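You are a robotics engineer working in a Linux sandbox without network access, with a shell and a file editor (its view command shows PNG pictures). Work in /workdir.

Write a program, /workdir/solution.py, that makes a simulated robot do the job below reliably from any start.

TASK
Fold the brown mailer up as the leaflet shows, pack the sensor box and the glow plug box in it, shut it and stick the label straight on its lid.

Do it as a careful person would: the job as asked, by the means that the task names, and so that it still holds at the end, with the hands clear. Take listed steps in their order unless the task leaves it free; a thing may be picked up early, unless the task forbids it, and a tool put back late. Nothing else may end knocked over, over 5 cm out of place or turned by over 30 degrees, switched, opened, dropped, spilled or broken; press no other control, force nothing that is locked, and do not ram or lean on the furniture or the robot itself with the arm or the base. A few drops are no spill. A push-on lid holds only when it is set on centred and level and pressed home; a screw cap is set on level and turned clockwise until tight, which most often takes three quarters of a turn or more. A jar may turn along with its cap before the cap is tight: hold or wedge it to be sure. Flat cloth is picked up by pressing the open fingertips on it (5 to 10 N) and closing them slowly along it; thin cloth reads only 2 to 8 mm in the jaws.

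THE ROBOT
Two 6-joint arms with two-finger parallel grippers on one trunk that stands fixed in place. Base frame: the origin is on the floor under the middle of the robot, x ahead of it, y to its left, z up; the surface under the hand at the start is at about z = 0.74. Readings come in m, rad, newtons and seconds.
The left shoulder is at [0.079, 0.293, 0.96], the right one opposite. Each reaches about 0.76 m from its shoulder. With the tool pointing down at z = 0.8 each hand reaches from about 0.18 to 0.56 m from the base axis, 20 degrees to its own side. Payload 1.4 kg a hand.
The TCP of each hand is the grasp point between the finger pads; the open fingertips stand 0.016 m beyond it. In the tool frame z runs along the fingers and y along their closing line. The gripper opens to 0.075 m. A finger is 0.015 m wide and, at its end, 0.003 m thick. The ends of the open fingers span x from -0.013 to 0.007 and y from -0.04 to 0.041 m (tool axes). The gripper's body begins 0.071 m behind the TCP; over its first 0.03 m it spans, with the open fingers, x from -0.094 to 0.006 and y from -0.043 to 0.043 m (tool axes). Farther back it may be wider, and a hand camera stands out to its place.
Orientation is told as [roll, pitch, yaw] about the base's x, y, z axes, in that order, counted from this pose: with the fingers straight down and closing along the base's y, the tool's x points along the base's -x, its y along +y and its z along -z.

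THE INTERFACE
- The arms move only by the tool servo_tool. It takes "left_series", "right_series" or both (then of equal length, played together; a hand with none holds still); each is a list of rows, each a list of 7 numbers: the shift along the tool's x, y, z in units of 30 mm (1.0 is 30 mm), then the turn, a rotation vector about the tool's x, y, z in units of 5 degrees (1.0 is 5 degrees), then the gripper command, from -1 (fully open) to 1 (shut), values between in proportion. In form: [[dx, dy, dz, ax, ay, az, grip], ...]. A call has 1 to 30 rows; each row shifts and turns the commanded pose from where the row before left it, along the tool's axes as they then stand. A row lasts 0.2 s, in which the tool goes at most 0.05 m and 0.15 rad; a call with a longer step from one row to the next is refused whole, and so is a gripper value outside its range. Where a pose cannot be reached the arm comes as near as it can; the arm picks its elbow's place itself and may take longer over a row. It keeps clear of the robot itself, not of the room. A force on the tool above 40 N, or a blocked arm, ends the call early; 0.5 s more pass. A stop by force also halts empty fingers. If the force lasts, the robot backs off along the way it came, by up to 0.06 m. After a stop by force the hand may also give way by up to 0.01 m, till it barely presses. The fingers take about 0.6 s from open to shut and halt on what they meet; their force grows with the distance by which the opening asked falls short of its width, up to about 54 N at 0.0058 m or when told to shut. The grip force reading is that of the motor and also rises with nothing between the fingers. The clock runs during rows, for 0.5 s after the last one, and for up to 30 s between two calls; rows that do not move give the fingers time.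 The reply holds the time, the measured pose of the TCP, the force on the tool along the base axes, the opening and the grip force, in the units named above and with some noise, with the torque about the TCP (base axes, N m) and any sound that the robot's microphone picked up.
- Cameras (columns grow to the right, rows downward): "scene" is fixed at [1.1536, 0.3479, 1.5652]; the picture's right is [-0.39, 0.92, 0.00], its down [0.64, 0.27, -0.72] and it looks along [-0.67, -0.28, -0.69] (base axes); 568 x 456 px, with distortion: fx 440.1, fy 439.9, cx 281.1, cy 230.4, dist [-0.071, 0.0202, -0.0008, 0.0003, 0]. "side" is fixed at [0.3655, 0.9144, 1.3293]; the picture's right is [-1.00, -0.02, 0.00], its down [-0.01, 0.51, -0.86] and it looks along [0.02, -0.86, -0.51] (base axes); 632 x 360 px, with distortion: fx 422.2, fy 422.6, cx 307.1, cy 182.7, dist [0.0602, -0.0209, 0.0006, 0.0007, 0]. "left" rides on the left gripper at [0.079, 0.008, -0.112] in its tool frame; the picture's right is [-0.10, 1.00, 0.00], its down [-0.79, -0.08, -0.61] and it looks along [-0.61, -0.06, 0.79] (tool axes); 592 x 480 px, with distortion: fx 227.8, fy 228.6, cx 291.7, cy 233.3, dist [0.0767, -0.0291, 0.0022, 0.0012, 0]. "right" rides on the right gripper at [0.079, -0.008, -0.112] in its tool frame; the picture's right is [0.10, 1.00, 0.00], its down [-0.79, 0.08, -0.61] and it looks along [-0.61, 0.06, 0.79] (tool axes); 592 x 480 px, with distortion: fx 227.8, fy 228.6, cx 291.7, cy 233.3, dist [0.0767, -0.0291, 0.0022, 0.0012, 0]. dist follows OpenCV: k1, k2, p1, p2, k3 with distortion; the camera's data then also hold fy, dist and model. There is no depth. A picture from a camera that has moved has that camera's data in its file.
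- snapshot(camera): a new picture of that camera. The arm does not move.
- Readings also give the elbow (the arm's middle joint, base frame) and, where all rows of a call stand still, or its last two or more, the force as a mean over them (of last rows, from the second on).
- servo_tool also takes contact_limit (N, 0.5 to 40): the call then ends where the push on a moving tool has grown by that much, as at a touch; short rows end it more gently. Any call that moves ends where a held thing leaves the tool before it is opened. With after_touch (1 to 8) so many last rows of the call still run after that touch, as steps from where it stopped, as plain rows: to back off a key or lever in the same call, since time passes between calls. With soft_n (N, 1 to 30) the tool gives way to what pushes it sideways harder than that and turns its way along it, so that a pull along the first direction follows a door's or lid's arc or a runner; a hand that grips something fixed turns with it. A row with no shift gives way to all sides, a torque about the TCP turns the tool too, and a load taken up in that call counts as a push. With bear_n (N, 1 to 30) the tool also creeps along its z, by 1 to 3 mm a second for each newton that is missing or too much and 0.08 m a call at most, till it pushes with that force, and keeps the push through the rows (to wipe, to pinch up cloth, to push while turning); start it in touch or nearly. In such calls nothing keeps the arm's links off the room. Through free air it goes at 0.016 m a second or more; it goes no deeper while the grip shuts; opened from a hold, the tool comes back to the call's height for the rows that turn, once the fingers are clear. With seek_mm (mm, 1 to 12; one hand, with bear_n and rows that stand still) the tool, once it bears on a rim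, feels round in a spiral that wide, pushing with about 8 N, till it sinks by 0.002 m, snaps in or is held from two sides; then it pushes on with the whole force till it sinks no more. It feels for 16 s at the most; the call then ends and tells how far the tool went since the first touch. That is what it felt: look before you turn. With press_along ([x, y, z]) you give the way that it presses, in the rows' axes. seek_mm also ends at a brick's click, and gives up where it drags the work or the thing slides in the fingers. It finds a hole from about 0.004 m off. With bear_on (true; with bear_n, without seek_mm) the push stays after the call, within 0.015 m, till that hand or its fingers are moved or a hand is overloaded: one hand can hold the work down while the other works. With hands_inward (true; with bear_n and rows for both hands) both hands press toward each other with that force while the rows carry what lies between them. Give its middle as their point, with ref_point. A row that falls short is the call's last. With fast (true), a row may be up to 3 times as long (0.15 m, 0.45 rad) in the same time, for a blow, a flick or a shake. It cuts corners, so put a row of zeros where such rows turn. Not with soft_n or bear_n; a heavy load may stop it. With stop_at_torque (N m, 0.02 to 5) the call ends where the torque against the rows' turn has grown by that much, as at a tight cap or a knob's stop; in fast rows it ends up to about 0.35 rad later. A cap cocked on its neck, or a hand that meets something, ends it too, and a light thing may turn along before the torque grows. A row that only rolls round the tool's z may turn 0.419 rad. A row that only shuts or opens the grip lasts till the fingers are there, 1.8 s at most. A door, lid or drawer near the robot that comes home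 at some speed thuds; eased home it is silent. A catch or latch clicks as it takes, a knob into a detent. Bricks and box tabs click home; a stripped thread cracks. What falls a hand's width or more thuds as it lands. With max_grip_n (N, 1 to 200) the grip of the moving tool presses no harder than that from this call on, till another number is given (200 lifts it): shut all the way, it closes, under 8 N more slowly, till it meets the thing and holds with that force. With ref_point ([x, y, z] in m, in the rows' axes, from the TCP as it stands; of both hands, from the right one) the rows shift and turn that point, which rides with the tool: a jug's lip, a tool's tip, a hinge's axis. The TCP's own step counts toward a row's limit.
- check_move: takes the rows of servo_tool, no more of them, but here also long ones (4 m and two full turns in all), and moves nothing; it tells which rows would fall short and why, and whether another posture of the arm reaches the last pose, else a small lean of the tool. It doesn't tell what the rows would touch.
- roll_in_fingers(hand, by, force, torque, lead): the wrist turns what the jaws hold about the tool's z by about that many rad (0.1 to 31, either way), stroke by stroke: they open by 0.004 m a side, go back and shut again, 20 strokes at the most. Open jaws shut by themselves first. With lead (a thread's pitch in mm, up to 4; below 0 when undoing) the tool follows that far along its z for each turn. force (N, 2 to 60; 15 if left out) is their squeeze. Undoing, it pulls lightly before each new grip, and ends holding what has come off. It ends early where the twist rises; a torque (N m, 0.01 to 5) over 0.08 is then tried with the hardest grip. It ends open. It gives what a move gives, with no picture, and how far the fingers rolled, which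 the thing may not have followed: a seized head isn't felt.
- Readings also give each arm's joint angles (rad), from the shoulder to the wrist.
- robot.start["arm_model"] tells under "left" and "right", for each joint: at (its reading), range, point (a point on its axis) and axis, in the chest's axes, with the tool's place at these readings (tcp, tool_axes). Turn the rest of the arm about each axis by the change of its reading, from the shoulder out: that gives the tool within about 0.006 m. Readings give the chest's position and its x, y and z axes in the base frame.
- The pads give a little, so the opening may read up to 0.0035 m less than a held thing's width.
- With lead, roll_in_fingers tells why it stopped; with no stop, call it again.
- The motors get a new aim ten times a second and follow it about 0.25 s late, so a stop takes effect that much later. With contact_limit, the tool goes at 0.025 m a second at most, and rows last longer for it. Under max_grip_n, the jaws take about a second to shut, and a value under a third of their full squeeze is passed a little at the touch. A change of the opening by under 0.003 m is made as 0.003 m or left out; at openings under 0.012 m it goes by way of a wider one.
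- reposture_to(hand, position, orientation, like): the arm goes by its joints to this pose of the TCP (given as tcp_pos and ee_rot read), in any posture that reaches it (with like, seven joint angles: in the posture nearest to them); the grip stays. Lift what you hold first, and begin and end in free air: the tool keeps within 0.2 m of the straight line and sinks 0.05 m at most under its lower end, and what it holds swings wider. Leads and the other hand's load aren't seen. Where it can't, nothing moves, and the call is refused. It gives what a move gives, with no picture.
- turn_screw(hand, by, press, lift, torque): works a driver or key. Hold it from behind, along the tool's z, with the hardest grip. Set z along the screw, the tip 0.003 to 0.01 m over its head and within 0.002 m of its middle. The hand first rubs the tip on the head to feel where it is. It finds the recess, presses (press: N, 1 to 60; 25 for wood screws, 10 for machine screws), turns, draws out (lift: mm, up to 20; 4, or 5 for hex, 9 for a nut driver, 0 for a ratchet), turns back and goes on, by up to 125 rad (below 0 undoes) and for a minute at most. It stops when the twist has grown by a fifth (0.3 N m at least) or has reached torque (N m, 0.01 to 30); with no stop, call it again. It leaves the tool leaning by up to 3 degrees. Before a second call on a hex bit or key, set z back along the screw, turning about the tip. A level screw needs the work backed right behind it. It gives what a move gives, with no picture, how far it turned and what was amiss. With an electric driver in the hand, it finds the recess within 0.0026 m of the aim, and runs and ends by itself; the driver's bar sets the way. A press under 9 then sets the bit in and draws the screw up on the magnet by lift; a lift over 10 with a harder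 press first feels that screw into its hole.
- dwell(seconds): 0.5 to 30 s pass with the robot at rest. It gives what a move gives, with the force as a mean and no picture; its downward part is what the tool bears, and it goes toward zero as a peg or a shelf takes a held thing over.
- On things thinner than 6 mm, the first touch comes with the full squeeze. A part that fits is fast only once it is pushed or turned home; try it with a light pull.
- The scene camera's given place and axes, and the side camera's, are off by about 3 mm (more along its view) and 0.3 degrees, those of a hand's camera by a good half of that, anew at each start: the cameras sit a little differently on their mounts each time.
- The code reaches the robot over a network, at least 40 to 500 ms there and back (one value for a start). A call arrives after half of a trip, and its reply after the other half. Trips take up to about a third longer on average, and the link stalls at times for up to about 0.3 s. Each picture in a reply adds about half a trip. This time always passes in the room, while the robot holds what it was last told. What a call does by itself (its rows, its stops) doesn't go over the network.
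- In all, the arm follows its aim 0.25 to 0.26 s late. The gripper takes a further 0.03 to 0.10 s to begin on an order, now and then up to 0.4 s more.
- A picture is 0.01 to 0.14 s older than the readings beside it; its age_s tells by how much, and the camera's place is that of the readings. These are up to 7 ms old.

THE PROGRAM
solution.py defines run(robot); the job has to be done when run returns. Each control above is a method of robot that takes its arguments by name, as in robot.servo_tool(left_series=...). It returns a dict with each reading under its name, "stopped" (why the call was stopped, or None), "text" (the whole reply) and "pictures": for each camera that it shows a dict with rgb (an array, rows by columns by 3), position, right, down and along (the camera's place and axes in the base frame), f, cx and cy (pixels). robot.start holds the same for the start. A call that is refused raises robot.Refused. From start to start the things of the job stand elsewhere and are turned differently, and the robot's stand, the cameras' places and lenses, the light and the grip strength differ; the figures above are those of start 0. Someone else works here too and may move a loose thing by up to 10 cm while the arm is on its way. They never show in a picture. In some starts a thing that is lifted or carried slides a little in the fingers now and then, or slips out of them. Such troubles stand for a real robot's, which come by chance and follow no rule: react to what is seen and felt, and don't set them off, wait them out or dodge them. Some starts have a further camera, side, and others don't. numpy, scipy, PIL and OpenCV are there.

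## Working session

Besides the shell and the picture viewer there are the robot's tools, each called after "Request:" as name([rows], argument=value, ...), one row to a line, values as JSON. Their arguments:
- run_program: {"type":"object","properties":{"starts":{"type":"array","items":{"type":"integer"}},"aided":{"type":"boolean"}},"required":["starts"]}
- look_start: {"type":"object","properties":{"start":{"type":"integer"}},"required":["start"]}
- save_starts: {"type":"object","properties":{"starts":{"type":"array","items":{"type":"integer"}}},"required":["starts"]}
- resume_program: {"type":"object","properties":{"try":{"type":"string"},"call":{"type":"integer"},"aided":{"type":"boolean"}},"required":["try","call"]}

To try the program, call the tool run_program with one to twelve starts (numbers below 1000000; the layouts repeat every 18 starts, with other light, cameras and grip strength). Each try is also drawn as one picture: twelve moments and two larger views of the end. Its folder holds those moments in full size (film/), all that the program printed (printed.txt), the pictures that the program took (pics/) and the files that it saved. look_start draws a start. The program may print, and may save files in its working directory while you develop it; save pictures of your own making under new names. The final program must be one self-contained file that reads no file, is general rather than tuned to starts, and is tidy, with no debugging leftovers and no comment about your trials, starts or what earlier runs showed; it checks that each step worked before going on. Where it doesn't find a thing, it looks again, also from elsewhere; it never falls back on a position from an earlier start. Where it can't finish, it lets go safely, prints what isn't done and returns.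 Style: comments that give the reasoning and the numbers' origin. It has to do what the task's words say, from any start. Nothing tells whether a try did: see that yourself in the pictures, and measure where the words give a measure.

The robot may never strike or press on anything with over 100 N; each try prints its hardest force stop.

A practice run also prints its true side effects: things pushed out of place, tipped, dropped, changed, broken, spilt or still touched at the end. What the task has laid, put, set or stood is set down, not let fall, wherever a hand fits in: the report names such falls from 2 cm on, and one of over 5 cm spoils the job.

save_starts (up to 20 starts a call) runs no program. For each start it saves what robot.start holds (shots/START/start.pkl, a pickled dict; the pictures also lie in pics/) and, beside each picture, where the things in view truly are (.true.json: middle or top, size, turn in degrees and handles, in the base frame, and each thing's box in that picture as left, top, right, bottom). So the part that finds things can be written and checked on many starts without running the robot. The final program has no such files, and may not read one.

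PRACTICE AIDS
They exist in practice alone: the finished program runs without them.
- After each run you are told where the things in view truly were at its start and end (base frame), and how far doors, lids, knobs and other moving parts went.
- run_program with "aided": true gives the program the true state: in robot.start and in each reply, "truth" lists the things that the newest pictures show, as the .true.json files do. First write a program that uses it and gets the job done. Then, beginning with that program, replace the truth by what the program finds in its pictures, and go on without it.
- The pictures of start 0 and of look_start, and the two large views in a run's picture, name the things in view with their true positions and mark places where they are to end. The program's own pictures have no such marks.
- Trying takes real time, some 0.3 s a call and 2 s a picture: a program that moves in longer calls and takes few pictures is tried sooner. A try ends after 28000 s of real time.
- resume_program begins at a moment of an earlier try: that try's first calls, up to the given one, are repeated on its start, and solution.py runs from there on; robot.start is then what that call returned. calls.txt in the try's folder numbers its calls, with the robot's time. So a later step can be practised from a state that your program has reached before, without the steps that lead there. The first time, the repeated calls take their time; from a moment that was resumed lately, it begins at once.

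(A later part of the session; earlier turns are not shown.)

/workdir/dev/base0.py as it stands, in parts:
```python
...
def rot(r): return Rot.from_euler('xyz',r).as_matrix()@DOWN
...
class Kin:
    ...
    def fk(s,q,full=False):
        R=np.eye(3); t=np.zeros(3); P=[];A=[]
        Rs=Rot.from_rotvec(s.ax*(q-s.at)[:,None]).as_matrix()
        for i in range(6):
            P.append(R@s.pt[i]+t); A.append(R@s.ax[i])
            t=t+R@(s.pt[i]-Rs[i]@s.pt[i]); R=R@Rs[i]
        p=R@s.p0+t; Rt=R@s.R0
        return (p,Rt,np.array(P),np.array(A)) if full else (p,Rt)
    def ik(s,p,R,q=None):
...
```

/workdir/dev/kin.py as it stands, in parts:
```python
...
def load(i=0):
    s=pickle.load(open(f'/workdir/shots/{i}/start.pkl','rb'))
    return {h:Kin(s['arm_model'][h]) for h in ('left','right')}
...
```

```bash
cd /workdir; cat > tmp/an3.py <<'E'
import sys; sys.path.insert(0,'dev')
from base0 import *
def sk(v): return np.array([[0,-v[2],v[1]],[v[2],0,-v[0]],[-v[1],v[0],0]])
def feats(K,o,use):
    p,R,P,A=K.fk(o['q'],True); c=np.array(o['cam']['position'])
    S=np.vstack([np.cross(A,c-P).T,A.T])
    F=[]; 
    pts=np.vstack([P[1:],p-0.12*R[:,2]-0.044*R[:,0]]); ms=np.array([0,1.2,0.8,0.4,0.35,0.8])
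    tau=np.array([sum(ms[k]*A[j]@np.cross(pts[k]-P[j],[0,0,-9.8]) for k in range(j,6)) for j in range(6)])
    for u in use:
        if u=='off': F.append(S)
        if u=='grav': F.append((S*tau)[:,1:])
        if u=='back': F.append(S*np.clip((o['qc']-o['q'])/0.004,-1,1))
        if u=='gsign': F.append((S*np.tanh(tau/0.1))[:,3:])
        if u=='gain': F.append(S*(o['q']-K.at))
        if u=='sin': F.append(S*np.sin(o['q']));F.append(S*np.cos(o['q']))
        if u=='baseR': F.append(np.vstack([-sk(c-P[0]),np.eye(3)]))
        if u=='baseT': F.append(np.vstack([np.eye(3),np.zeros((3,3))]))
        if u=='toolR': F.append(np.vstack([-sk(c-p)@R,R]))
        if u=='toolT': F.append(np.vstack([R,np.zeros((3,3))]))
    return np.hstack(F)
if __name__=='__main__':
  for run in ('004_start16','004_start4'):
    out,am=pickle.load(open(f'tmp/{run}.pkl','rb'))
    for h in ('left','right'):
        K=Kin(am[h]); O=[o for o in out if o['h']==h and o['n']>90 and o['n']>0.9*o['nok']]
        print(run,h,len(O))
        for use in (['off'],['off','toolR','toolT'],['off','baseR','baseT'],['off','toolR','toolT','baseR','baseT'],['off','toolR','toolT','baseR','baseT','grav'],['off','toolR','toolT','baseR','baseT','back'],['off','toolR','toolT','baseR','baseT','gain'],['off','toolR','toolT','baseR','baseT','grav','back','gain','gsign']):
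            X=[];Y=[]
            for o in O:
                c=np.array(o['cam']['position']); M=np.eye(6); M[:3,3:]=-sk(o['p']-c); M[3:]*=0.15
                X.append(M@feats(K,o,use)); Y.append(M@o['x'])
            X=np.vstack(X);Y=np.hstack(Y); b=np.linalg.solve(X.T@X+1e-4*np.eye(X.shape[1]),X.T@Y); r=(Y-X@b).reshape(-1,6)
            print('  ',use[-2:],len(use),'res mm',r[:,:3].std(0)*1000,'deg',np.degrees(r[:,3:].std(0)/0.15))
            if len(use) in(1,9): print('      ',b*1000)
E
python3 tmp/an3.py
```

```text
004_start16 left 29
   ['off'] 1 res mm [2.33 3.48 3.4 ] deg [0.41 0.41 0.18]
       [ 13.63 -48.19  76.08 -88.62 -19.22 -13.49]
   ['toolR', 'toolT'] 3 res mm [2.46 2.93 3.14] deg [0.36 0.39 0.26]
   ['baseR', 'baseT'] 3 res mm [1.35 1.22 0.89] deg [0.26 0.23 0.15]
   ['baseR', 'baseT'] 5 res mm [1.23 1.17 0.85] deg [0.15 0.14 0.17]
   ['baseT', 'grav'] 6 res mm [1.11 0.96 0.62] deg [0.1  0.16 0.17]
   ['baseT', 'back'] 6 res mm [1.18 1.   0.83] deg [0.15 0.16 0.15]
   ['baseT', 'gain'] 6 res mm [1.08 0.94 0.58] deg [0.12 0.16 0.16]
   ['gain', 'gsign'] 9 res mm [0.96 0.78 0.42] deg [0.11 0.17 0.14]
       [ -3.46   4.72  -4.98 -72.34 -29.97 -16.37   1.    -6.92  16.37  -0.17   0.06  -2.88   4.93 -12.66   3.46 -13.93  -0.81  -3.61  -1.66   3.39 -23.69  12.91   0.58  -1.9   -0.51  -1.02  -1.27  -0.52
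  -1.21  -1.91  19.93  -4.48 -21.51   4.12   0.55   8.88   3.16   5.79]
004_start16 right 29
   ['off'] 1 res mm [1.61 2.35 1.32] deg [0.21 0.22 0.2 ]
       [  1.09 -15.02  36.84 -53.09  -9.35   2.54]
   ['toolR', 'toolT'] 3 res mm [1.41 1.59 1.19] deg [0.24 0.25 0.18]
   ['baseR', 'baseT'] 3 res mm [1.44 1.6  0.96] deg [0.21 0.21 0.18]
   ['baseR', 'baseT'] 5 res mm [1.08 0.78 0.9 ] deg [0.16 0.19 0.16]
   ['baseT', 'grav'] 6 res mm [0.95 0.8  0.87] deg [0.17 0.18 0.16]
   ['baseT', 'back'] 6 res mm [1.08 0.75 0.88] deg [0.15 0.18 0.14]
   ['baseT', 'gain'] 6 res mm [0.9  0.75 0.86] deg [0.14 0.18 0.15]
   ['gain', 'gsign'] 9 res mm [0.84 0.62 0.82] deg [0.12 0.15 0.13]
       [ -2.46  -3.91 -26.05 -35.44 -21.01   0.11  -1.95  -5.19   0.1   -2.69   0.42  -0.95  -5.63  -8.84  -2.46  -6.56  -1.4   -6.08  -0.5    4.89 -19.25  16.19   0.6   -1.25  -1.6   -0.8   -1.11  -0.14
  -1.3  -11.96   8.33  -2.22 -19.61  -8.39   0.1    2.59  -4.6    6.04]
004_start4 left 29
   ['off'] 1 res mm [1.03 1.39 0.98] deg [0.29 0.19 0.17]
       [ 13.87  -2.45   9.59 -16.65  40.86  -2.22]
   ['toolR', 'toolT'] 3 res mm [0.87 1.13 0.9 ] deg [0.17 0.15 0.18]
   ['baseR', 'baseT'] 3 res mm [0.81 1.27 0.57] deg [0.26 0.2  0.12]
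   ['baseR', 'baseT'] 5 res mm [0.62 1.   0.46] deg [0.15 0.13 0.14]
   ['baseT', 'grav'] 6 res mm [0.59 0.88 0.35] deg [0.09 0.08 0.14]
   ['baseT', 'back'] 6 res mm [0.42 0.68 0.34] deg [0.12 0.14 0.11]
   ['baseT', 'gain'] 6 res mm [0.56 0.85 0.37] deg [0.09 0.1  0.13]
   ['gain', 'gsign'] 9 res mm [0.32 0.55 0.25] deg [0.07 0.08 0.1 ]
       [  3.35   2.51   1.8  -11.71  30.2   -3.75  -0.19  -6.12   3.71  -1.18   0.87  -0.43   0.08 -16.97  -3.35  -0.9   -3.75  -2.92   0.4    0.77   1.65 -15.07   0.25  -2.92  -0.79  -0.53  -0.22  -0.95
  -0.7   -2.44   0.97  -1.96  -4.38 -12.81   0.16   2.66   0.48   2.53]
004_start4 right 28
   ['off'] 1 res mm [3.4  5.46 2.02] deg [0.2  0.33 0.18]
       [-13.97  39.21 -54.7   78.     3.46 -58.48]
   ['toolR', 'toolT'] 3 res mm [3.36 4.76 1.41] deg [0.33 0.4  0.18]
   ['baseR', 'baseT'] 3 res mm [3.44 2.59 0.81] deg [0.28 0.43 0.18]
   ['baseR', 'baseT'] 5 res mm [3.36 1.83 0.66] deg [0.25 0.37 0.19]
   ['baseT', 'grav'] 6 res mm [2.96 1.74 0.94] deg [0.19 0.35 0.22]
   ['baseT', 'back'] 6 res mm [3.18 1.82 0.73] deg [0.25 0.39 0.19]
   ['baseT', 'gain'] 6 res mm [2.59 1.39 0.97] deg [0.13 0.18 0.39]
   ['gain', 'gsign'] 9 res mm [1.93 1.57 0.9 ] deg [0.2  0.26 0.27]
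       [  4.15 117.88 -25.66  64.02  -2.65 -16.82  -0.92  -6.3  -16.82   1.87  -0.07  -0.66  15.42 -32.51   4.15  13.28  -7.81   5.02  -3.9   -2.89  55.34  66.43  -1.85  -0.24  -0.63   2.21   3.23   1.51
  -2.37 -36.38  22.51  10.53  50.86 -10.52  -0.78   4.48  -6.8  -18.5 ]
```

```bash
cd /workdir; cat > tmp/an4.py <<'E'
import sys; sys.path.insert(0,'dev')
from base0 import *
for run in ('004_start16','004_start4'):
  D=pickle.load(open(f'runs/{run}/log.pkl','rb')); L=D['log']
  for h in ('left','right'):
    K=Kin(D['start']['arm_model'][h]); X=[];prev=None
    for e in L:
        if e['kind']!='go' or e['h']!=h or e['tag']: continue
        q=np.array(e['r'][h+'_joint angles'])[J]
        if prev is not None:
            w=Rot.from_matrix(prev['R'].T@e['R']).as_rotvec(); qb=K.ik(e['p']+0.15*(prev['p']-e['p']),e['R']@Rot.from_rotvec(-0.15*w).as_matrix(),e['qc'])[0]
            p,R,P,A=K.fk(q,True)
            pts=np.vstack([P[1:],p-0.12*R[:,2]-0.044*R[:,0]]); ms=np.array([0,1.2,0.8,0.4,0.35,0.8])
            tau=np.array([sum(ms[k]*A[j]@np.cross(pts[k]-P[j],[0,0,-9.8]) for k in range(j,6)) for j in range(6)])
            X.append((e['qc']-qb,q-e['qc'],tau))
        prev=e
    X=np.array(X); print(run,h)
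    for j in range(6):
        s=np.clip(X[:,0,j]/0.01,-1,1); y=X[:,1,j]*1000; t=X[:,2,j]
        A=np.c_[s,np.ones(len(s)),t,s*np.abs(t),X[:,0,j]]; b=np.linalg.lstsq(A,y,rcond=1e-6)[0]
        A2=A[:,:2]; b2=np.linalg.lstsq(A2,y,rcond=1e-6)[0]
        print('  ',j,b,'res %.1f'%(y-A@b).std(),'| ',b2,'res %.1f'%(y-A2@b2).std(),'tau',t.mean().round(2),t.std().round(2))
E
python3 tmp/an4.py
```

```text
004_start16 left
   0 [-2.53 -1.98  0.    0.    7.77] res 2.3 |  [-2.18 -2.01] res 2.3 tau 0.0 0.0
   1 [  5.49   8.75  -1.03  -1.11 -74.55] res 7.0 |  [-12.23  -4.43] res 8.4 tau 11.25 2.19
   2 [-11.53  33.77  -4.94  -0.06  -9.39] res 9.3 |  [-12.05   5.47] res 9.4 tau 5.8 0.28
   3 [-8.22 -4.58  1.64  3.41  7.01] res 7.2 |  [-6.15 -4.12] res 7.3 tau 0.42 0.34
   4 [ -4.32  -2.42  16.47  16.25 -28.83] res 2.2 |  [-5.29 -2.18] res 2.7 tau 0.01 0.11
   5 [  -6.51    0.71  289.07 8118.84   -0.4 ] res 3.2 |  [-5.87  0.62] res 3.2 tau -0.0 0.0
004_start16 right
   0 [-28.29 -53.87   0.     0.   414.83] res 56.0 |  [-10.39 -55.38] res 56.7 tau 0.0 0.0
   1 [-203.64 -358.76   34.61   19.25 -883.68] res 62.8 |  [-6.05 44.06] res 95.7 tau 12.04 1.89
   2 [-1484.72  2034.95  -364.5    271.65  -645.3 ] res 83.6 |  [ 13.68 -31.31] res 113.7 tau 5.7 0.23
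   3 [  66.73   58.39 -273.72 -291.31  -35.61] res 50.9 |  [ 5.   12.02] res 78.8 tau 0.32 0.33
   4 [  -5.44  -96.27  124.84 -250.51  389.43] res 78.2 |  [-24.47 -86.98] res 83.4 tau 0.05 0.13
   5 [     35.29     -69.63   47684.05 -321603.6      -25.73] res 65.0 |  [ -1.48 -60.63] res 68.9 tau 0.0 0.0
004_start4 left
   0 [-4.32 -1.77  0.    0.   22.89] res 2.2 |  [-3.28 -1.8 ] res 2.3 tau 0.0 0.0
   1 [ 11.81   6.18  -0.36  -1.98 -54.25] res 5.8 |  [-14.06  -0.33] res 7.3 tau 11.4 2.1
   2 [ -7.35  -8.14   2.35   0.49 -34.43] res 10.6 |  [-8.5   5.97] res 11.0 tau 5.83 0.3
   3 [-3.39 -4.91  1.   -5.49 -2.82] res 7.4 |  [-6.31 -3.83] res 7.6 tau 0.43 0.33
   4 [ -4.89  -1.68   5.77  -8.63 -12.96] res 2.5 |  [-6.76 -1.79] res 2.8 tau 0.01 0.11
   5 [   -5.65    -1.7  10163.46 -9184.1     -0.44] res 3.0 |  [-6.17 -1.41] res 3.1 tau 0.0 0.0
004_start4 right
   0 [-19.15 -31.23   0.     0.   322.09] res 26.5 |  [ -6.82 -31.66] res 27.3 tau 0.0 0.0
   1 [-113.97  -79.64    8.88    9.23 -215.18] res 34.8 |  [-8.54 27.79] res 39.4 tau 12.26 1.69
   2 [-278.43  329.95  -61.73   48.38  -30.6 ] res 34.0 |  [  1.62 -29.38] res 37.6 tau 5.83 0.22
   3 [ 19.05  17.15  14.99 -12.06 -92.73] res 25.8 |  [ 2.57 24.41] res 27.5 tau 0.38 0.31
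   4 [  12.81  -54.49   72.35 -148.95   -4.48] res 36.9 |  [-11.81 -49.29] res 41.6 tau 0.04 0.14
   5 [     7.73    -14.6   15855.58 -76177.83    -27.78] res 20.8 |  [ -3.8  -13.91] res 21.8 tau 0.0 0.0
```

```bash
cd /workdir; cat > tmp/an5.py <<'E'
import sys; sys.path.insert(0,'dev')
from base0 import *
for run in ('004_start16',):
  D=pickle.load(open(f'runs/{run}/log.pkl','rb')); L=D['log']; keys=set(L[0]['r'])
  for e in L:
    if e['kind']!='go' or e['tag']: continue
    h=e['h']; r=e['r']; x={k:r[k] for k in r if k not in keys and 'allow' not in k}
    if h=='right' or x: print(h,r['time_s'],e['p'],(np.array(r[h+'_tcp_pos'])-e['p'])*1000,np.degrees(Rot.from_matrix(rot(r[h+'_ee_rot'])@e['R'].T).as_rotvec()),r['stopped'],x)
E
python3 tmp/an5.py
```

```text
right 2.4 [ 0.3  -0.4   0.95] [-3.3 -0.2 -0.2] [-0.29  0.4  -0.11] None {}
right 130.1 [0.45 0.04 0.82] [ 1.38 -1.5   2.74] [ 0.1  -0.57  0.41] None {}
right 132.0 [ 0.4  -0.09  0.85] [-1.87  0.12 -6.15] [-0.61  0.86 -0.03] None {}
right 134.0 [0.43 0.   0.8 ] [-0.67 -3.21  4.16] [-0.79  0.18 -0.38] None {}
right 136.9 [ 0.49 -0.08  0.82] [-1.46 -0.03 -5.59] [-0.72  1.21 -0.1 ] None {}
right 138.9 [0.38 0.04 0.82] [-2.64  0.09 -4.86] [-0.45  0.99  0.53] None {}
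right 141.1 [ 0.41 -0.03  0.83] [-0.48 -1.21  4.05] [ 0.5  -0.19 -0.2 ] None {}
right 144.0 [ 0.47 -0.02  0.86] [-1.33 -2.82 -6.03] [-0.46  0.87 -0.48] None {}
right 145.9 [ 0.33 -0.04  0.83] [ 0.6  -1.69 -0.67] [-0.48  0.13  0.18] None {}
right 148.3 [0.34 0.09 0.87] [-1.03 -3.18  4.04] [-0.24 -0.43  0.27] None {}
right 151.9 [ 0.38 -0.03  0.85] [-2.2   1.02 -5.86] [-0.66  0.53  0.73] None {}
right 155.0 [0.36 0.06 0.8 ] [ 3.33 -0.78  3.71] [-0.02 -0.54 -0.48] None {}
right 157.4 [ 0.36 -0.01  0.84] [-3.13 -1.35 -7.34] [-0.23  0.87  0.19] None {}
right 159.5 [0.4  0.01 0.83] [-3.32  1.25 -5.39] [-0.13  1.11  0.87] None {}
right 161.0 [ 0.37 -0.04  0.88] [ 0.59  2.53 -3.57] [ 0.32  0.28 -0.28] None {}
right 162.8 [ 0.37 -0.02  0.86] [-1.5   0.43 -4.49] [-0.79  0.42  0.64] None {}
right 165.3 [0.29 0.05 0.82] [ 13.84 -13.7   13.89] [ 6.02  9.68 -1.62] None {'right hand out of reach, approached as far as the arm can': "row 8 (row 8: the arm would meet the robot's body; short by 0.009 m and 0.087 rad)"}
right 167.6 [ 0.42 -0.01  0.88] [ 19.79 -21.27 -13.9 ] [ 5.36  8.85 -1.92] None {}
right 169.3 [0.35 0.01 0.86] [ 20.6  -20.42  -9.99] [ 5.46 10.31 -1.63] None {}
right 172.4 [ 0.43 -0.07  0.88] [ 17.51 -22.11 -22.18] [ 5.23  9.13 -1.59] None {}
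right 174.8 [0.42 0.06 0.8 ] [ 10.11 -17.45 -12.18] [ 5.46  9.96 -1.5 ] None {}
right 178.6 [ 0.44 -0.02  0.88] [ 14.53 -18.8  -25.49] [5.38 6.17 3.42] None {'right hand out of reach, approached as far as the arm can': 'row 13 (row 13: joint 4 at its end (1 is at the shoulder); short by 0.008 m and 0.105 rad)'}
right 181.7 [ 0.48 -0.07  0.83] [ 12.52 -10.53 -33.03] [5.29 5.57 2.85] None {}
right 183.7 [0.45 0.01 0.87] [ 10.9  -18.45 -30.78] [5.99 6.84 3.12] None {}
right 187.0 [ 0.35 -0.04  0.84] [ 11.38 -20.15 -23.91] [5.31 6.94 2.08] None {}
right 189.8 [ 0.39 -0.    0.84] [  9.13 -18.54 -25.72] [5.03 7.16 2.49] None {}
right 192.9 [ 0.32 -0.04  0.88] [ 15.77 -27.19 -22.81] [5.29 7.18 2.38] None {}
right 195.2 [ 0.29 -0.01  0.85] [ 10.76 -25.7   -7.88] [5.78 6.7  3.22] None {}
right 197.8 [ 0.36 -0.03  0.88] [ 15.1  -22.76 -24.08] [5.01 6.69 3.15] None {}
right 201.2 [0.33 0.06 0.84] [  7.8  -21.88  -5.18] [6.21 6.31 3.07] None {}
right 204.3 [ 0.49 -0.04  0.85] [ 12.13 -13.05 -32.71] [5.26 5.63 3.44] None {}
right 205.5 [ 0.49 -0.04  0.88] [ 13.33 -16.65 -44.01] [4.84 7.17 2.97] None {}
right 209.1 [ 0.38 -0.1   0.88] [ 19.2 -22.3 -32.7] [5.71 7.09 2.1 ] None {}
```

```bash
cd /workdir; mkdir -p src; cat > src/10_base.py <<'E'
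import cv2
import numpy as np
from scipy.ndimage import map_coordinates
from scipy.spatial.transform import Rotation

HANDS = ("left", "right")
TABLE = 0.740                      # height of the table top, from the robot's description
X, Y, Z = np.eye(3)
DOWN = np.diag([-1.0, 1.0, -1.0])  # tool axes at roll = pitch = yaw = 0
rad, deg = np.radians, np.degrees


class Failed(Exception):
    """A step could not be done; the text says which."""


# ------------------------------------------------------------------ geometry

def unit(v):
    v = np.asarray(v, float)
    return v / np.maximum(np.linalg.norm(v, axis=-1, keepdims=True), 1e-12)


def turn(w):
    """Rotation matrix of a rotation vector."""
    return cv2.Rodrigues(np.asarray(w, float))[0]


def turn_of(R):
    """Rotation vector of a rotation matrix."""
    return Rotation.from_matrix(R).as_rotvec()


def pose(p=(0, 0, 0), R=None):
    T = np.eye(4)
    T[:3, 3] = p
    if R is not None:
        T[:3, :3] = R
    return T


def about(point, w):
    """The rigid motion that turns by the rotation vector w about a point."""
    R = turn(w)
    return pose(point - R @ point, R)


def inverse(T):
    return pose(-T[:3, :3].T @ T[:3, 3], T[:3, :3].T)


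def apply(T, P):
    return np.asarray(P, float) @ T[:3, :3].T + T[:3, 3]


def shifted(T, d):
    return pose(T[:3, 3] + d, T[:3, :3])


def between(A, B, t):
    """The pose a share t of the way from A to B."""
    R = A[:3, :3] @ turn(t * turn_of(A[:3, :3].T @ B[:3, :3]))
    return pose(A[:3, 3] + t * (B[:3, 3] - A[:3, 3]), R)


def gap(A, B):
    """Distance and angle between two poses."""
    return np.linalg.norm(A[:3, 3] - B[:3, 3]), np.linalg.norm(turn_of(A[:3, :3].T @ B[:3, :3]))


def heading(a):
    return np.array([np.cos(a), np.sin(a), 0.0])


def wrap(a, period=2 * np.pi):
    return (a + period / 2) % period - period / 2


def mm(*v):
    return np.array(v, float) / 1000
E
cat > src/20_kin.py <<'E'


# ------------------------------------------------------------------ kinematics

JOINTS = [0, 1, 3, 4, 5, 6]        # the third of the seven listed joints is fixed
TIP = pose([0, 0, 0.016])          # fingertips in the tool frame; all hand poses below are of this point
LINK_KG = np.array([0, 1.2, 0.8, 0.4, 0.35, 0.8])   # rough masses, only to give the sag its shape

# What separates an arm's readings from where it truly is, with the spread expected of each term:
# joint zero errors, tilt and shift of the arm's foot, sag of joints 2 to 5 per N m of gravity
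# load, and the seat of the hand camera (turn, shift).
ARM_SPREAD = np.r_[[0.012, 0.025, 0.03, 0.045, 0.03, 0.03], [0.02, 0.02, 0.001], [0.005] * 3,
                   [0.001, 0.003, 0.015, 0.015], [0.004] * 3, [0.0018] * 3]
NO_ERROR = np.zeros(len(ARM_SPREAD))


class Chain:
    """One arm as a chain of six turning joints, from robot.start["arm_model"]."""

    def __init__(self, model, chest):
        self.at = np.array(model["at"])[JOINTS]
        self.range = np.array(model["range"])[JOINTS]
        self.point = np.array(model["point"])[JOINTS] + chest
        self.axis = unit(np.array(model["axis"])[JOINTS])
        axes = Rotation.from_matrix(np.array(model["tool_axes"]).T).as_matrix()
        self.tool = pose(np.array(model["tcp"]) + chest, axes) @ TIP
        self.rest_load = self.load(self.at)

    def links(self, q):
        """Fingertip pose, and a point and the direction of each joint's axis."""
        R, t = np.eye(3), np.zeros(3)
        points, axes = np.empty((6, 3)), np.empty((6, 3))
        for i in range(6):
            points[i], axes[i] = R @ self.point[i] + t, R @ self.axis[i]
            R = R @ turn(self.axis[i] * (q[i] - self.at[i]))
            t = points[i] - R @ self.point[i]
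        return pose(t, R) @ self.tool, points, axes

    def load(self, q):
        """Gravity's torque on each joint."""
        T, points, axes = self.links(q)
        centres = np.vstack([points[1:], apply(T, [-0.044, 0, -0.135])])
        moment = np.cumsum((LINK_KG[:, None] * centres)[::-1], 0)[::-1]
        lever = moment - np.cumsum(LINK_KG[::-1])[::-1, None] * points
        return 9.8 * (axes[:, 1] * lever[:, 0] - axes[:, 0] * lever[:, 1])

    def offsets(self, q, error):
        sag = np.r_[0, error[12:16], 0] * (self.load(q) - self.rest_load)
        return error[:6] + sag

    def foot(self, error):
        return shifted(about(self.point[0], error[6:9]), error[9:12])

    def tip(self, q, error=None):
        """Fingertip pose at joint readings q: as read, or the true one if the errors are given."""
        if error is None:
            return self.links(q)[0]
        return self.foot(error) @ self.links(q + self.offsets(q, error))[0]

    def jacobian(self, q):
        T, points, axes = self.links(q)
        return T, np.vstack([np.cross(axes, T[:3, 3] - points).T, axes.T])

    def solve(self, goal, q, error=None):
        """Joint readings near q that put the fingertip at goal, and how far they miss (m)."""
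        q, offset = np.array(q, float), np.zeros(6)
        if error is not None:
            goal = inverse(self.foot(error)) @ goal
        weight = np.array([1, 1, 1, 0.2, 0.2, 0.2])   # 0.2 m, about the hand's length, weighs a radian
        for i in range(40):
            if error is not None and i in (0, 2, 6, 15):
                offset = self.offsets(q, error)
            T, J = self.jacobian(q + offset)
            miss = weight * np.r_[goal[:3, 3] - T[:3, 3], turn_of(goal[:3, :3] @ T[:3, :3].T)]
            if np.linalg.norm(miss) < 3e-5:
                break
            J = weight[:, None] * J
            step = np.linalg.solve(J.T @ J + 1e-4 * np.eye(6), J.T @ miss)
            new = np.clip(q + step * min(1, 0.5 / np.abs(step).max()), *self.range.T)
            if np.abs(new - q).max() < 1e-4:
                break
            q = new
        return q, np.linalg.norm(miss)

    def margin(self, q):
        """Radians left to the nearest joint end."""
        return min((q - self.range[:, 0]).min(), (self.range[:, 1] - q).min())
E
cat > src/30_mailer.py <<'E'


# ------------------------------------------------------------------ the mailer's shape
# Measured on rectified pictures of the flat blank, in mm. The mailer's frame has its origin under
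# the middle of the floor panel, x along the front wall to the right and y toward the lid.

CARD = 0.0028                      # thickness
SIDE_X, TOP_X, INNER_X, END_X = 93.4, 160.2, 167.1, 231.5   # creases and end of a side wall
EAR_X, EAR_END, WING_X = 90.0, 139.5, 82.0
WALL_Y, LID_Y, TUCK_Y, TUCK_END, FRONT_END = 54.0, 121.0, 225.2, 286.0, 120.3


def _panels():
    """name: (parent, point on the crease, crease axis, outline)."""
    def whole(half):
        return half + [(-x, y) for x, y in half[::-1]]

    corner = [(57 + 20 * np.cos(a), 265.8 + 20 * np.sin(a)) for a in rad([0, 22, 45, 68, 90])]
    ear = [(EAR_X, 58), (EAR_END, 59), (EAR_END, 102), (116, 117), (EAR_X, 118)]
    panels = {
        "floor": (None, (0, 0), X, whole([(SIDE_X, -WALL_Y), (SIDE_X, WALL_Y)])),
        "front": ("floor", (0, -WALL_Y), -X,
                  whole([(0.1, -109.5), (8, -112.5), (11, -FRONT_END), (EAR_X, -FRONT_END), (EAR_X, -WALL_Y)])),
        "back": ("floor", (0, WALL_Y), X, whole([(EAR_X, WALL_Y), (EAR_X, LID_Y)])),
        "lid": ("back", (0, LID_Y), X, whole([(WING_X, LID_Y), (WING_X, TUCK_Y)])),
        "tuck": ("lid", (0, TUCK_Y), X, whole([(77, TUCK_Y)] + corner)),
    }
    sided = {
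        "front ear": ("front", EAR_X, [(x, -y) for x, y in ear]),
        "back ear": ("back", EAR_X, ear),
        "wing": ("lid", WING_X, [(WING_X, 123.5), (95, 125.5), (105, 131), (120, 143.6), (EAR_END, 167.5),
                                 (EAR_END, 198), (WING_X, 219.3)]),
        "outer": ("floor", SIDE_X, [(SIDE_X, -55.2), (TOP_X, -55.2), (TOP_X, 55.2), (SIDE_X, 55.2)]),
        "top": ("outer", TOP_X, [(TOP_X, -51.5), (INNER_X, -51.3), (INNER_X, 51.3), (TOP_X, 51.5)]),
        "inner": ("top", INNER_X, [(INNER_X, -51.3), (END_X, -48), (END_X, 48), (INNER_X, 51.3)]),
    }
    for side, s in (("left", -1), ("right", 1)):
        for name, (parent, x, outline) in sided.items():
            parent = parent if parent in panels else f"{side} {parent}"
            panels[f"{side} {name}"] = (parent, (s * x, 0), -s * Y, [(s * a, b) for a, b in outline])
    return {name: (parent, mm(*point, CARD * 500), axis, np.array(outline) / 1000)
            for name, (parent, point, axis, outline) in panels.items()}


PANELS = _panels()
NAMES = list(PANELS)
CREASES = NAMES[1:]
SIDE = {"left": -1, "right": 1}    # sign of x in the mailer's frame


def _rim(step=0.006):
    """Points along every panel's outline: panel number, place and outward normal, all unfolded."""
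    owner, place, normal = [], [], []
    for k, name in enumerate(NAMES):
        outline = PANELS[name][3]
        way = np.sign(cv2.contourArea(outline.astype(np.float32), oriented=True))
        for a, b in zip(outline, np.roll(outline, -1, 0)):
            n = int(round(np.linalg.norm(b - a) / step))
            for t in (np.arange(n) + 0.5) / max(n, 1):
                owner.append(k)
                place.append([*(a + t * (b - a)), CARD / 2])
                normal.append(way * unit([b[1] - a[1], a[0] - b[0], 0]))
    return np.array(owner), np.array(place), np.array(normal)


RIM_OWNER, RIM_PLACE, RIM_NORMAL = _rim()


def panel_poses(state):
    """Where each panel's unfolded coordinates lie. state: x, y, yaw, then the creases' angles."""
    poses = {"floor": pose([state[0], state[1], TABLE], turn(Z * state[2]))}
    for name, angle in zip(CREASES, state[3:]):
        parent, point, axis, _ = PANELS[name]
        poses[name] = poses[parent] @ about(point, axis * angle)
    return poses


def fine_outline(name, step=0.02):
    """A panel's outline with enough points to bend with a lens's distortion."""
    outline = PANELS[name][3]
    return np.vstack([np.linspace(a, b, int(np.linalg.norm(b - a) / step) + 1, endpoint=False)
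                      for a, b in zip(outline, np.roll(outline, -1, 0))])


OUTLINES = {name: fine_outline(name) for name in NAMES}
E
python3 - <<'E'
import pickle,numpy as np
exec(open('/workdir/src/10_base.py').read()+open('/workdir/src/20_kin.py').read()+open('/workdir/src/30_mailer.py').read())
s=pickle.load(open('/workdir/shots/0/start.pkl','rb'))
K=Chain(s['arm_model']['left'],np.array([0,0,.96]))
print(K.rest_load,len(RIM_OWNER),NAMES)
import time;t=time.time()
for i in range(100): q,e=K.solve(pose([0.35,0.1,0.8],DOWN),K.at,ARM_SPREAD)
print(q,e,(time.time()-t)*10,'ms',K.tip(q,ARM_SPREAD))
# camera in tool frame across starts
for i in range(0,18,4):
    s=pickle.load(open(f'/workdir/shots/{i}/start.pkl','rb'))
    for h in HANDS:
        T=pose(s[h+'_tcp_pos'],Rotation.from_euler('xyz',s[h+'_ee_rot']).as_matrix()@DOWN); c=s['pictures'][h]
        C=inverse(T)@pose(c['position'],np.array([c['right'],c['down'],c['along']]).T)
        print(i,h,C[:3,3].round(4),C[:3,2].round(3),c['f'],c['cx'],c['cy'],c['dist'])
E
```

```text
[ 0.00000000e+00  8.97107140e+00  5.96428165e+00  1.61276863e-01
 -2.41688273e-03  4.73981781e-07] 937 ['floor', 'front', 'back', 'lid', 'tuck', 'left front ear', 'left back ear', 'left wing', 'left outer', 'left top', 'left inner', 'right front ear', 'right back ear', 'right wing', 'right outer', 'right top', 'right inner']
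[0.54523353 0.54264506 1.71094403 0.75712549 1.53407681 0.52623234] 1.1965146874848397e-05 1.0023236274719238 ms [[-9.99999996e-01 -3.55692738e-06 -9.40326596e-05  3.49954450e-01]
 [-3.56254742e-06  9.99999998e-01  5.97668270e-05  1.00028615e-01]
 [ 9.40324469e-05  5.97671617e-05 -9.99999994e-01  7.99986510e-01]
 [ 0.00000000e+00  0.00000000e+00  0.00000000e+00  1.00000000e+00]]
0 left [ 0.0779  0.0078 -0.1114] [-0.61 -0.06  0.79] 227.8 291.7 233.3 [ 0.0767 -0.0291  0.0022  0.0012  0.    ]
0 right [ 0.0803 -0.0078 -0.1131] [-0.611  0.058  0.79 ] 227.8 291.7 233.3 [ 0.0767 -0.0291  0.0022  0.0012  0.    ]
4 left [ 0.0781  0.0079 -0.1115] [-0.609 -0.06   0.791] 227.8 291.7 233.3 [ 0.0767 -0.0291  0.0022  0.0012  0.    ]
4 right [ 0.08   -0.0077 -0.1131] [-0.609  0.059  0.791] 227.8 291.7 233.3 [ 0.0767 -0.0291  0.0022  0.0012  0.    ]
8 left [ 0.0779  0.0079 -0.1115] [-0.61  -0.059  0.791] 227.8 291.7 233.3 [ 0.0767 -0.0291  0.0022  0.0012  0.    ]
8 right [ 0.0802 -0.0083 -0.113 ] [-0.61   0.061  0.79 ] 227.8 291.7 233.3 [ 0.0767 -0.0291  0.0022  0.0012  0.    ]
12 left [ 0.0782  0.008  -0.1114] [-0.609 -0.06   0.791] 227.8 291.7 233.3 [ 0.0767 -0.0291  0.0022  0.0012  0.    ]
12 right [ 0.0799 -0.0078 -0.113 ] [-0.609  0.059  0.791] 227.8 291.7 233.3 [ 0.0767 -0.0291  0.0022  0.0012  0.    ]
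16 left [ 0.0778  0.008  -0.1116] [-0.61  -0.061  0.79 ] 227.8 291.7 233.3 [ 0.0767 -0.0291  0.0022  0.0012  0.    ]
16 right [ 0.0801 -0.0081 -0.113 ] [-0.61   0.059  0.79 ] 227.8 291.7 233.3 [ 0.0767 -0.0291  0.0022  0.0012  0.    ]
```

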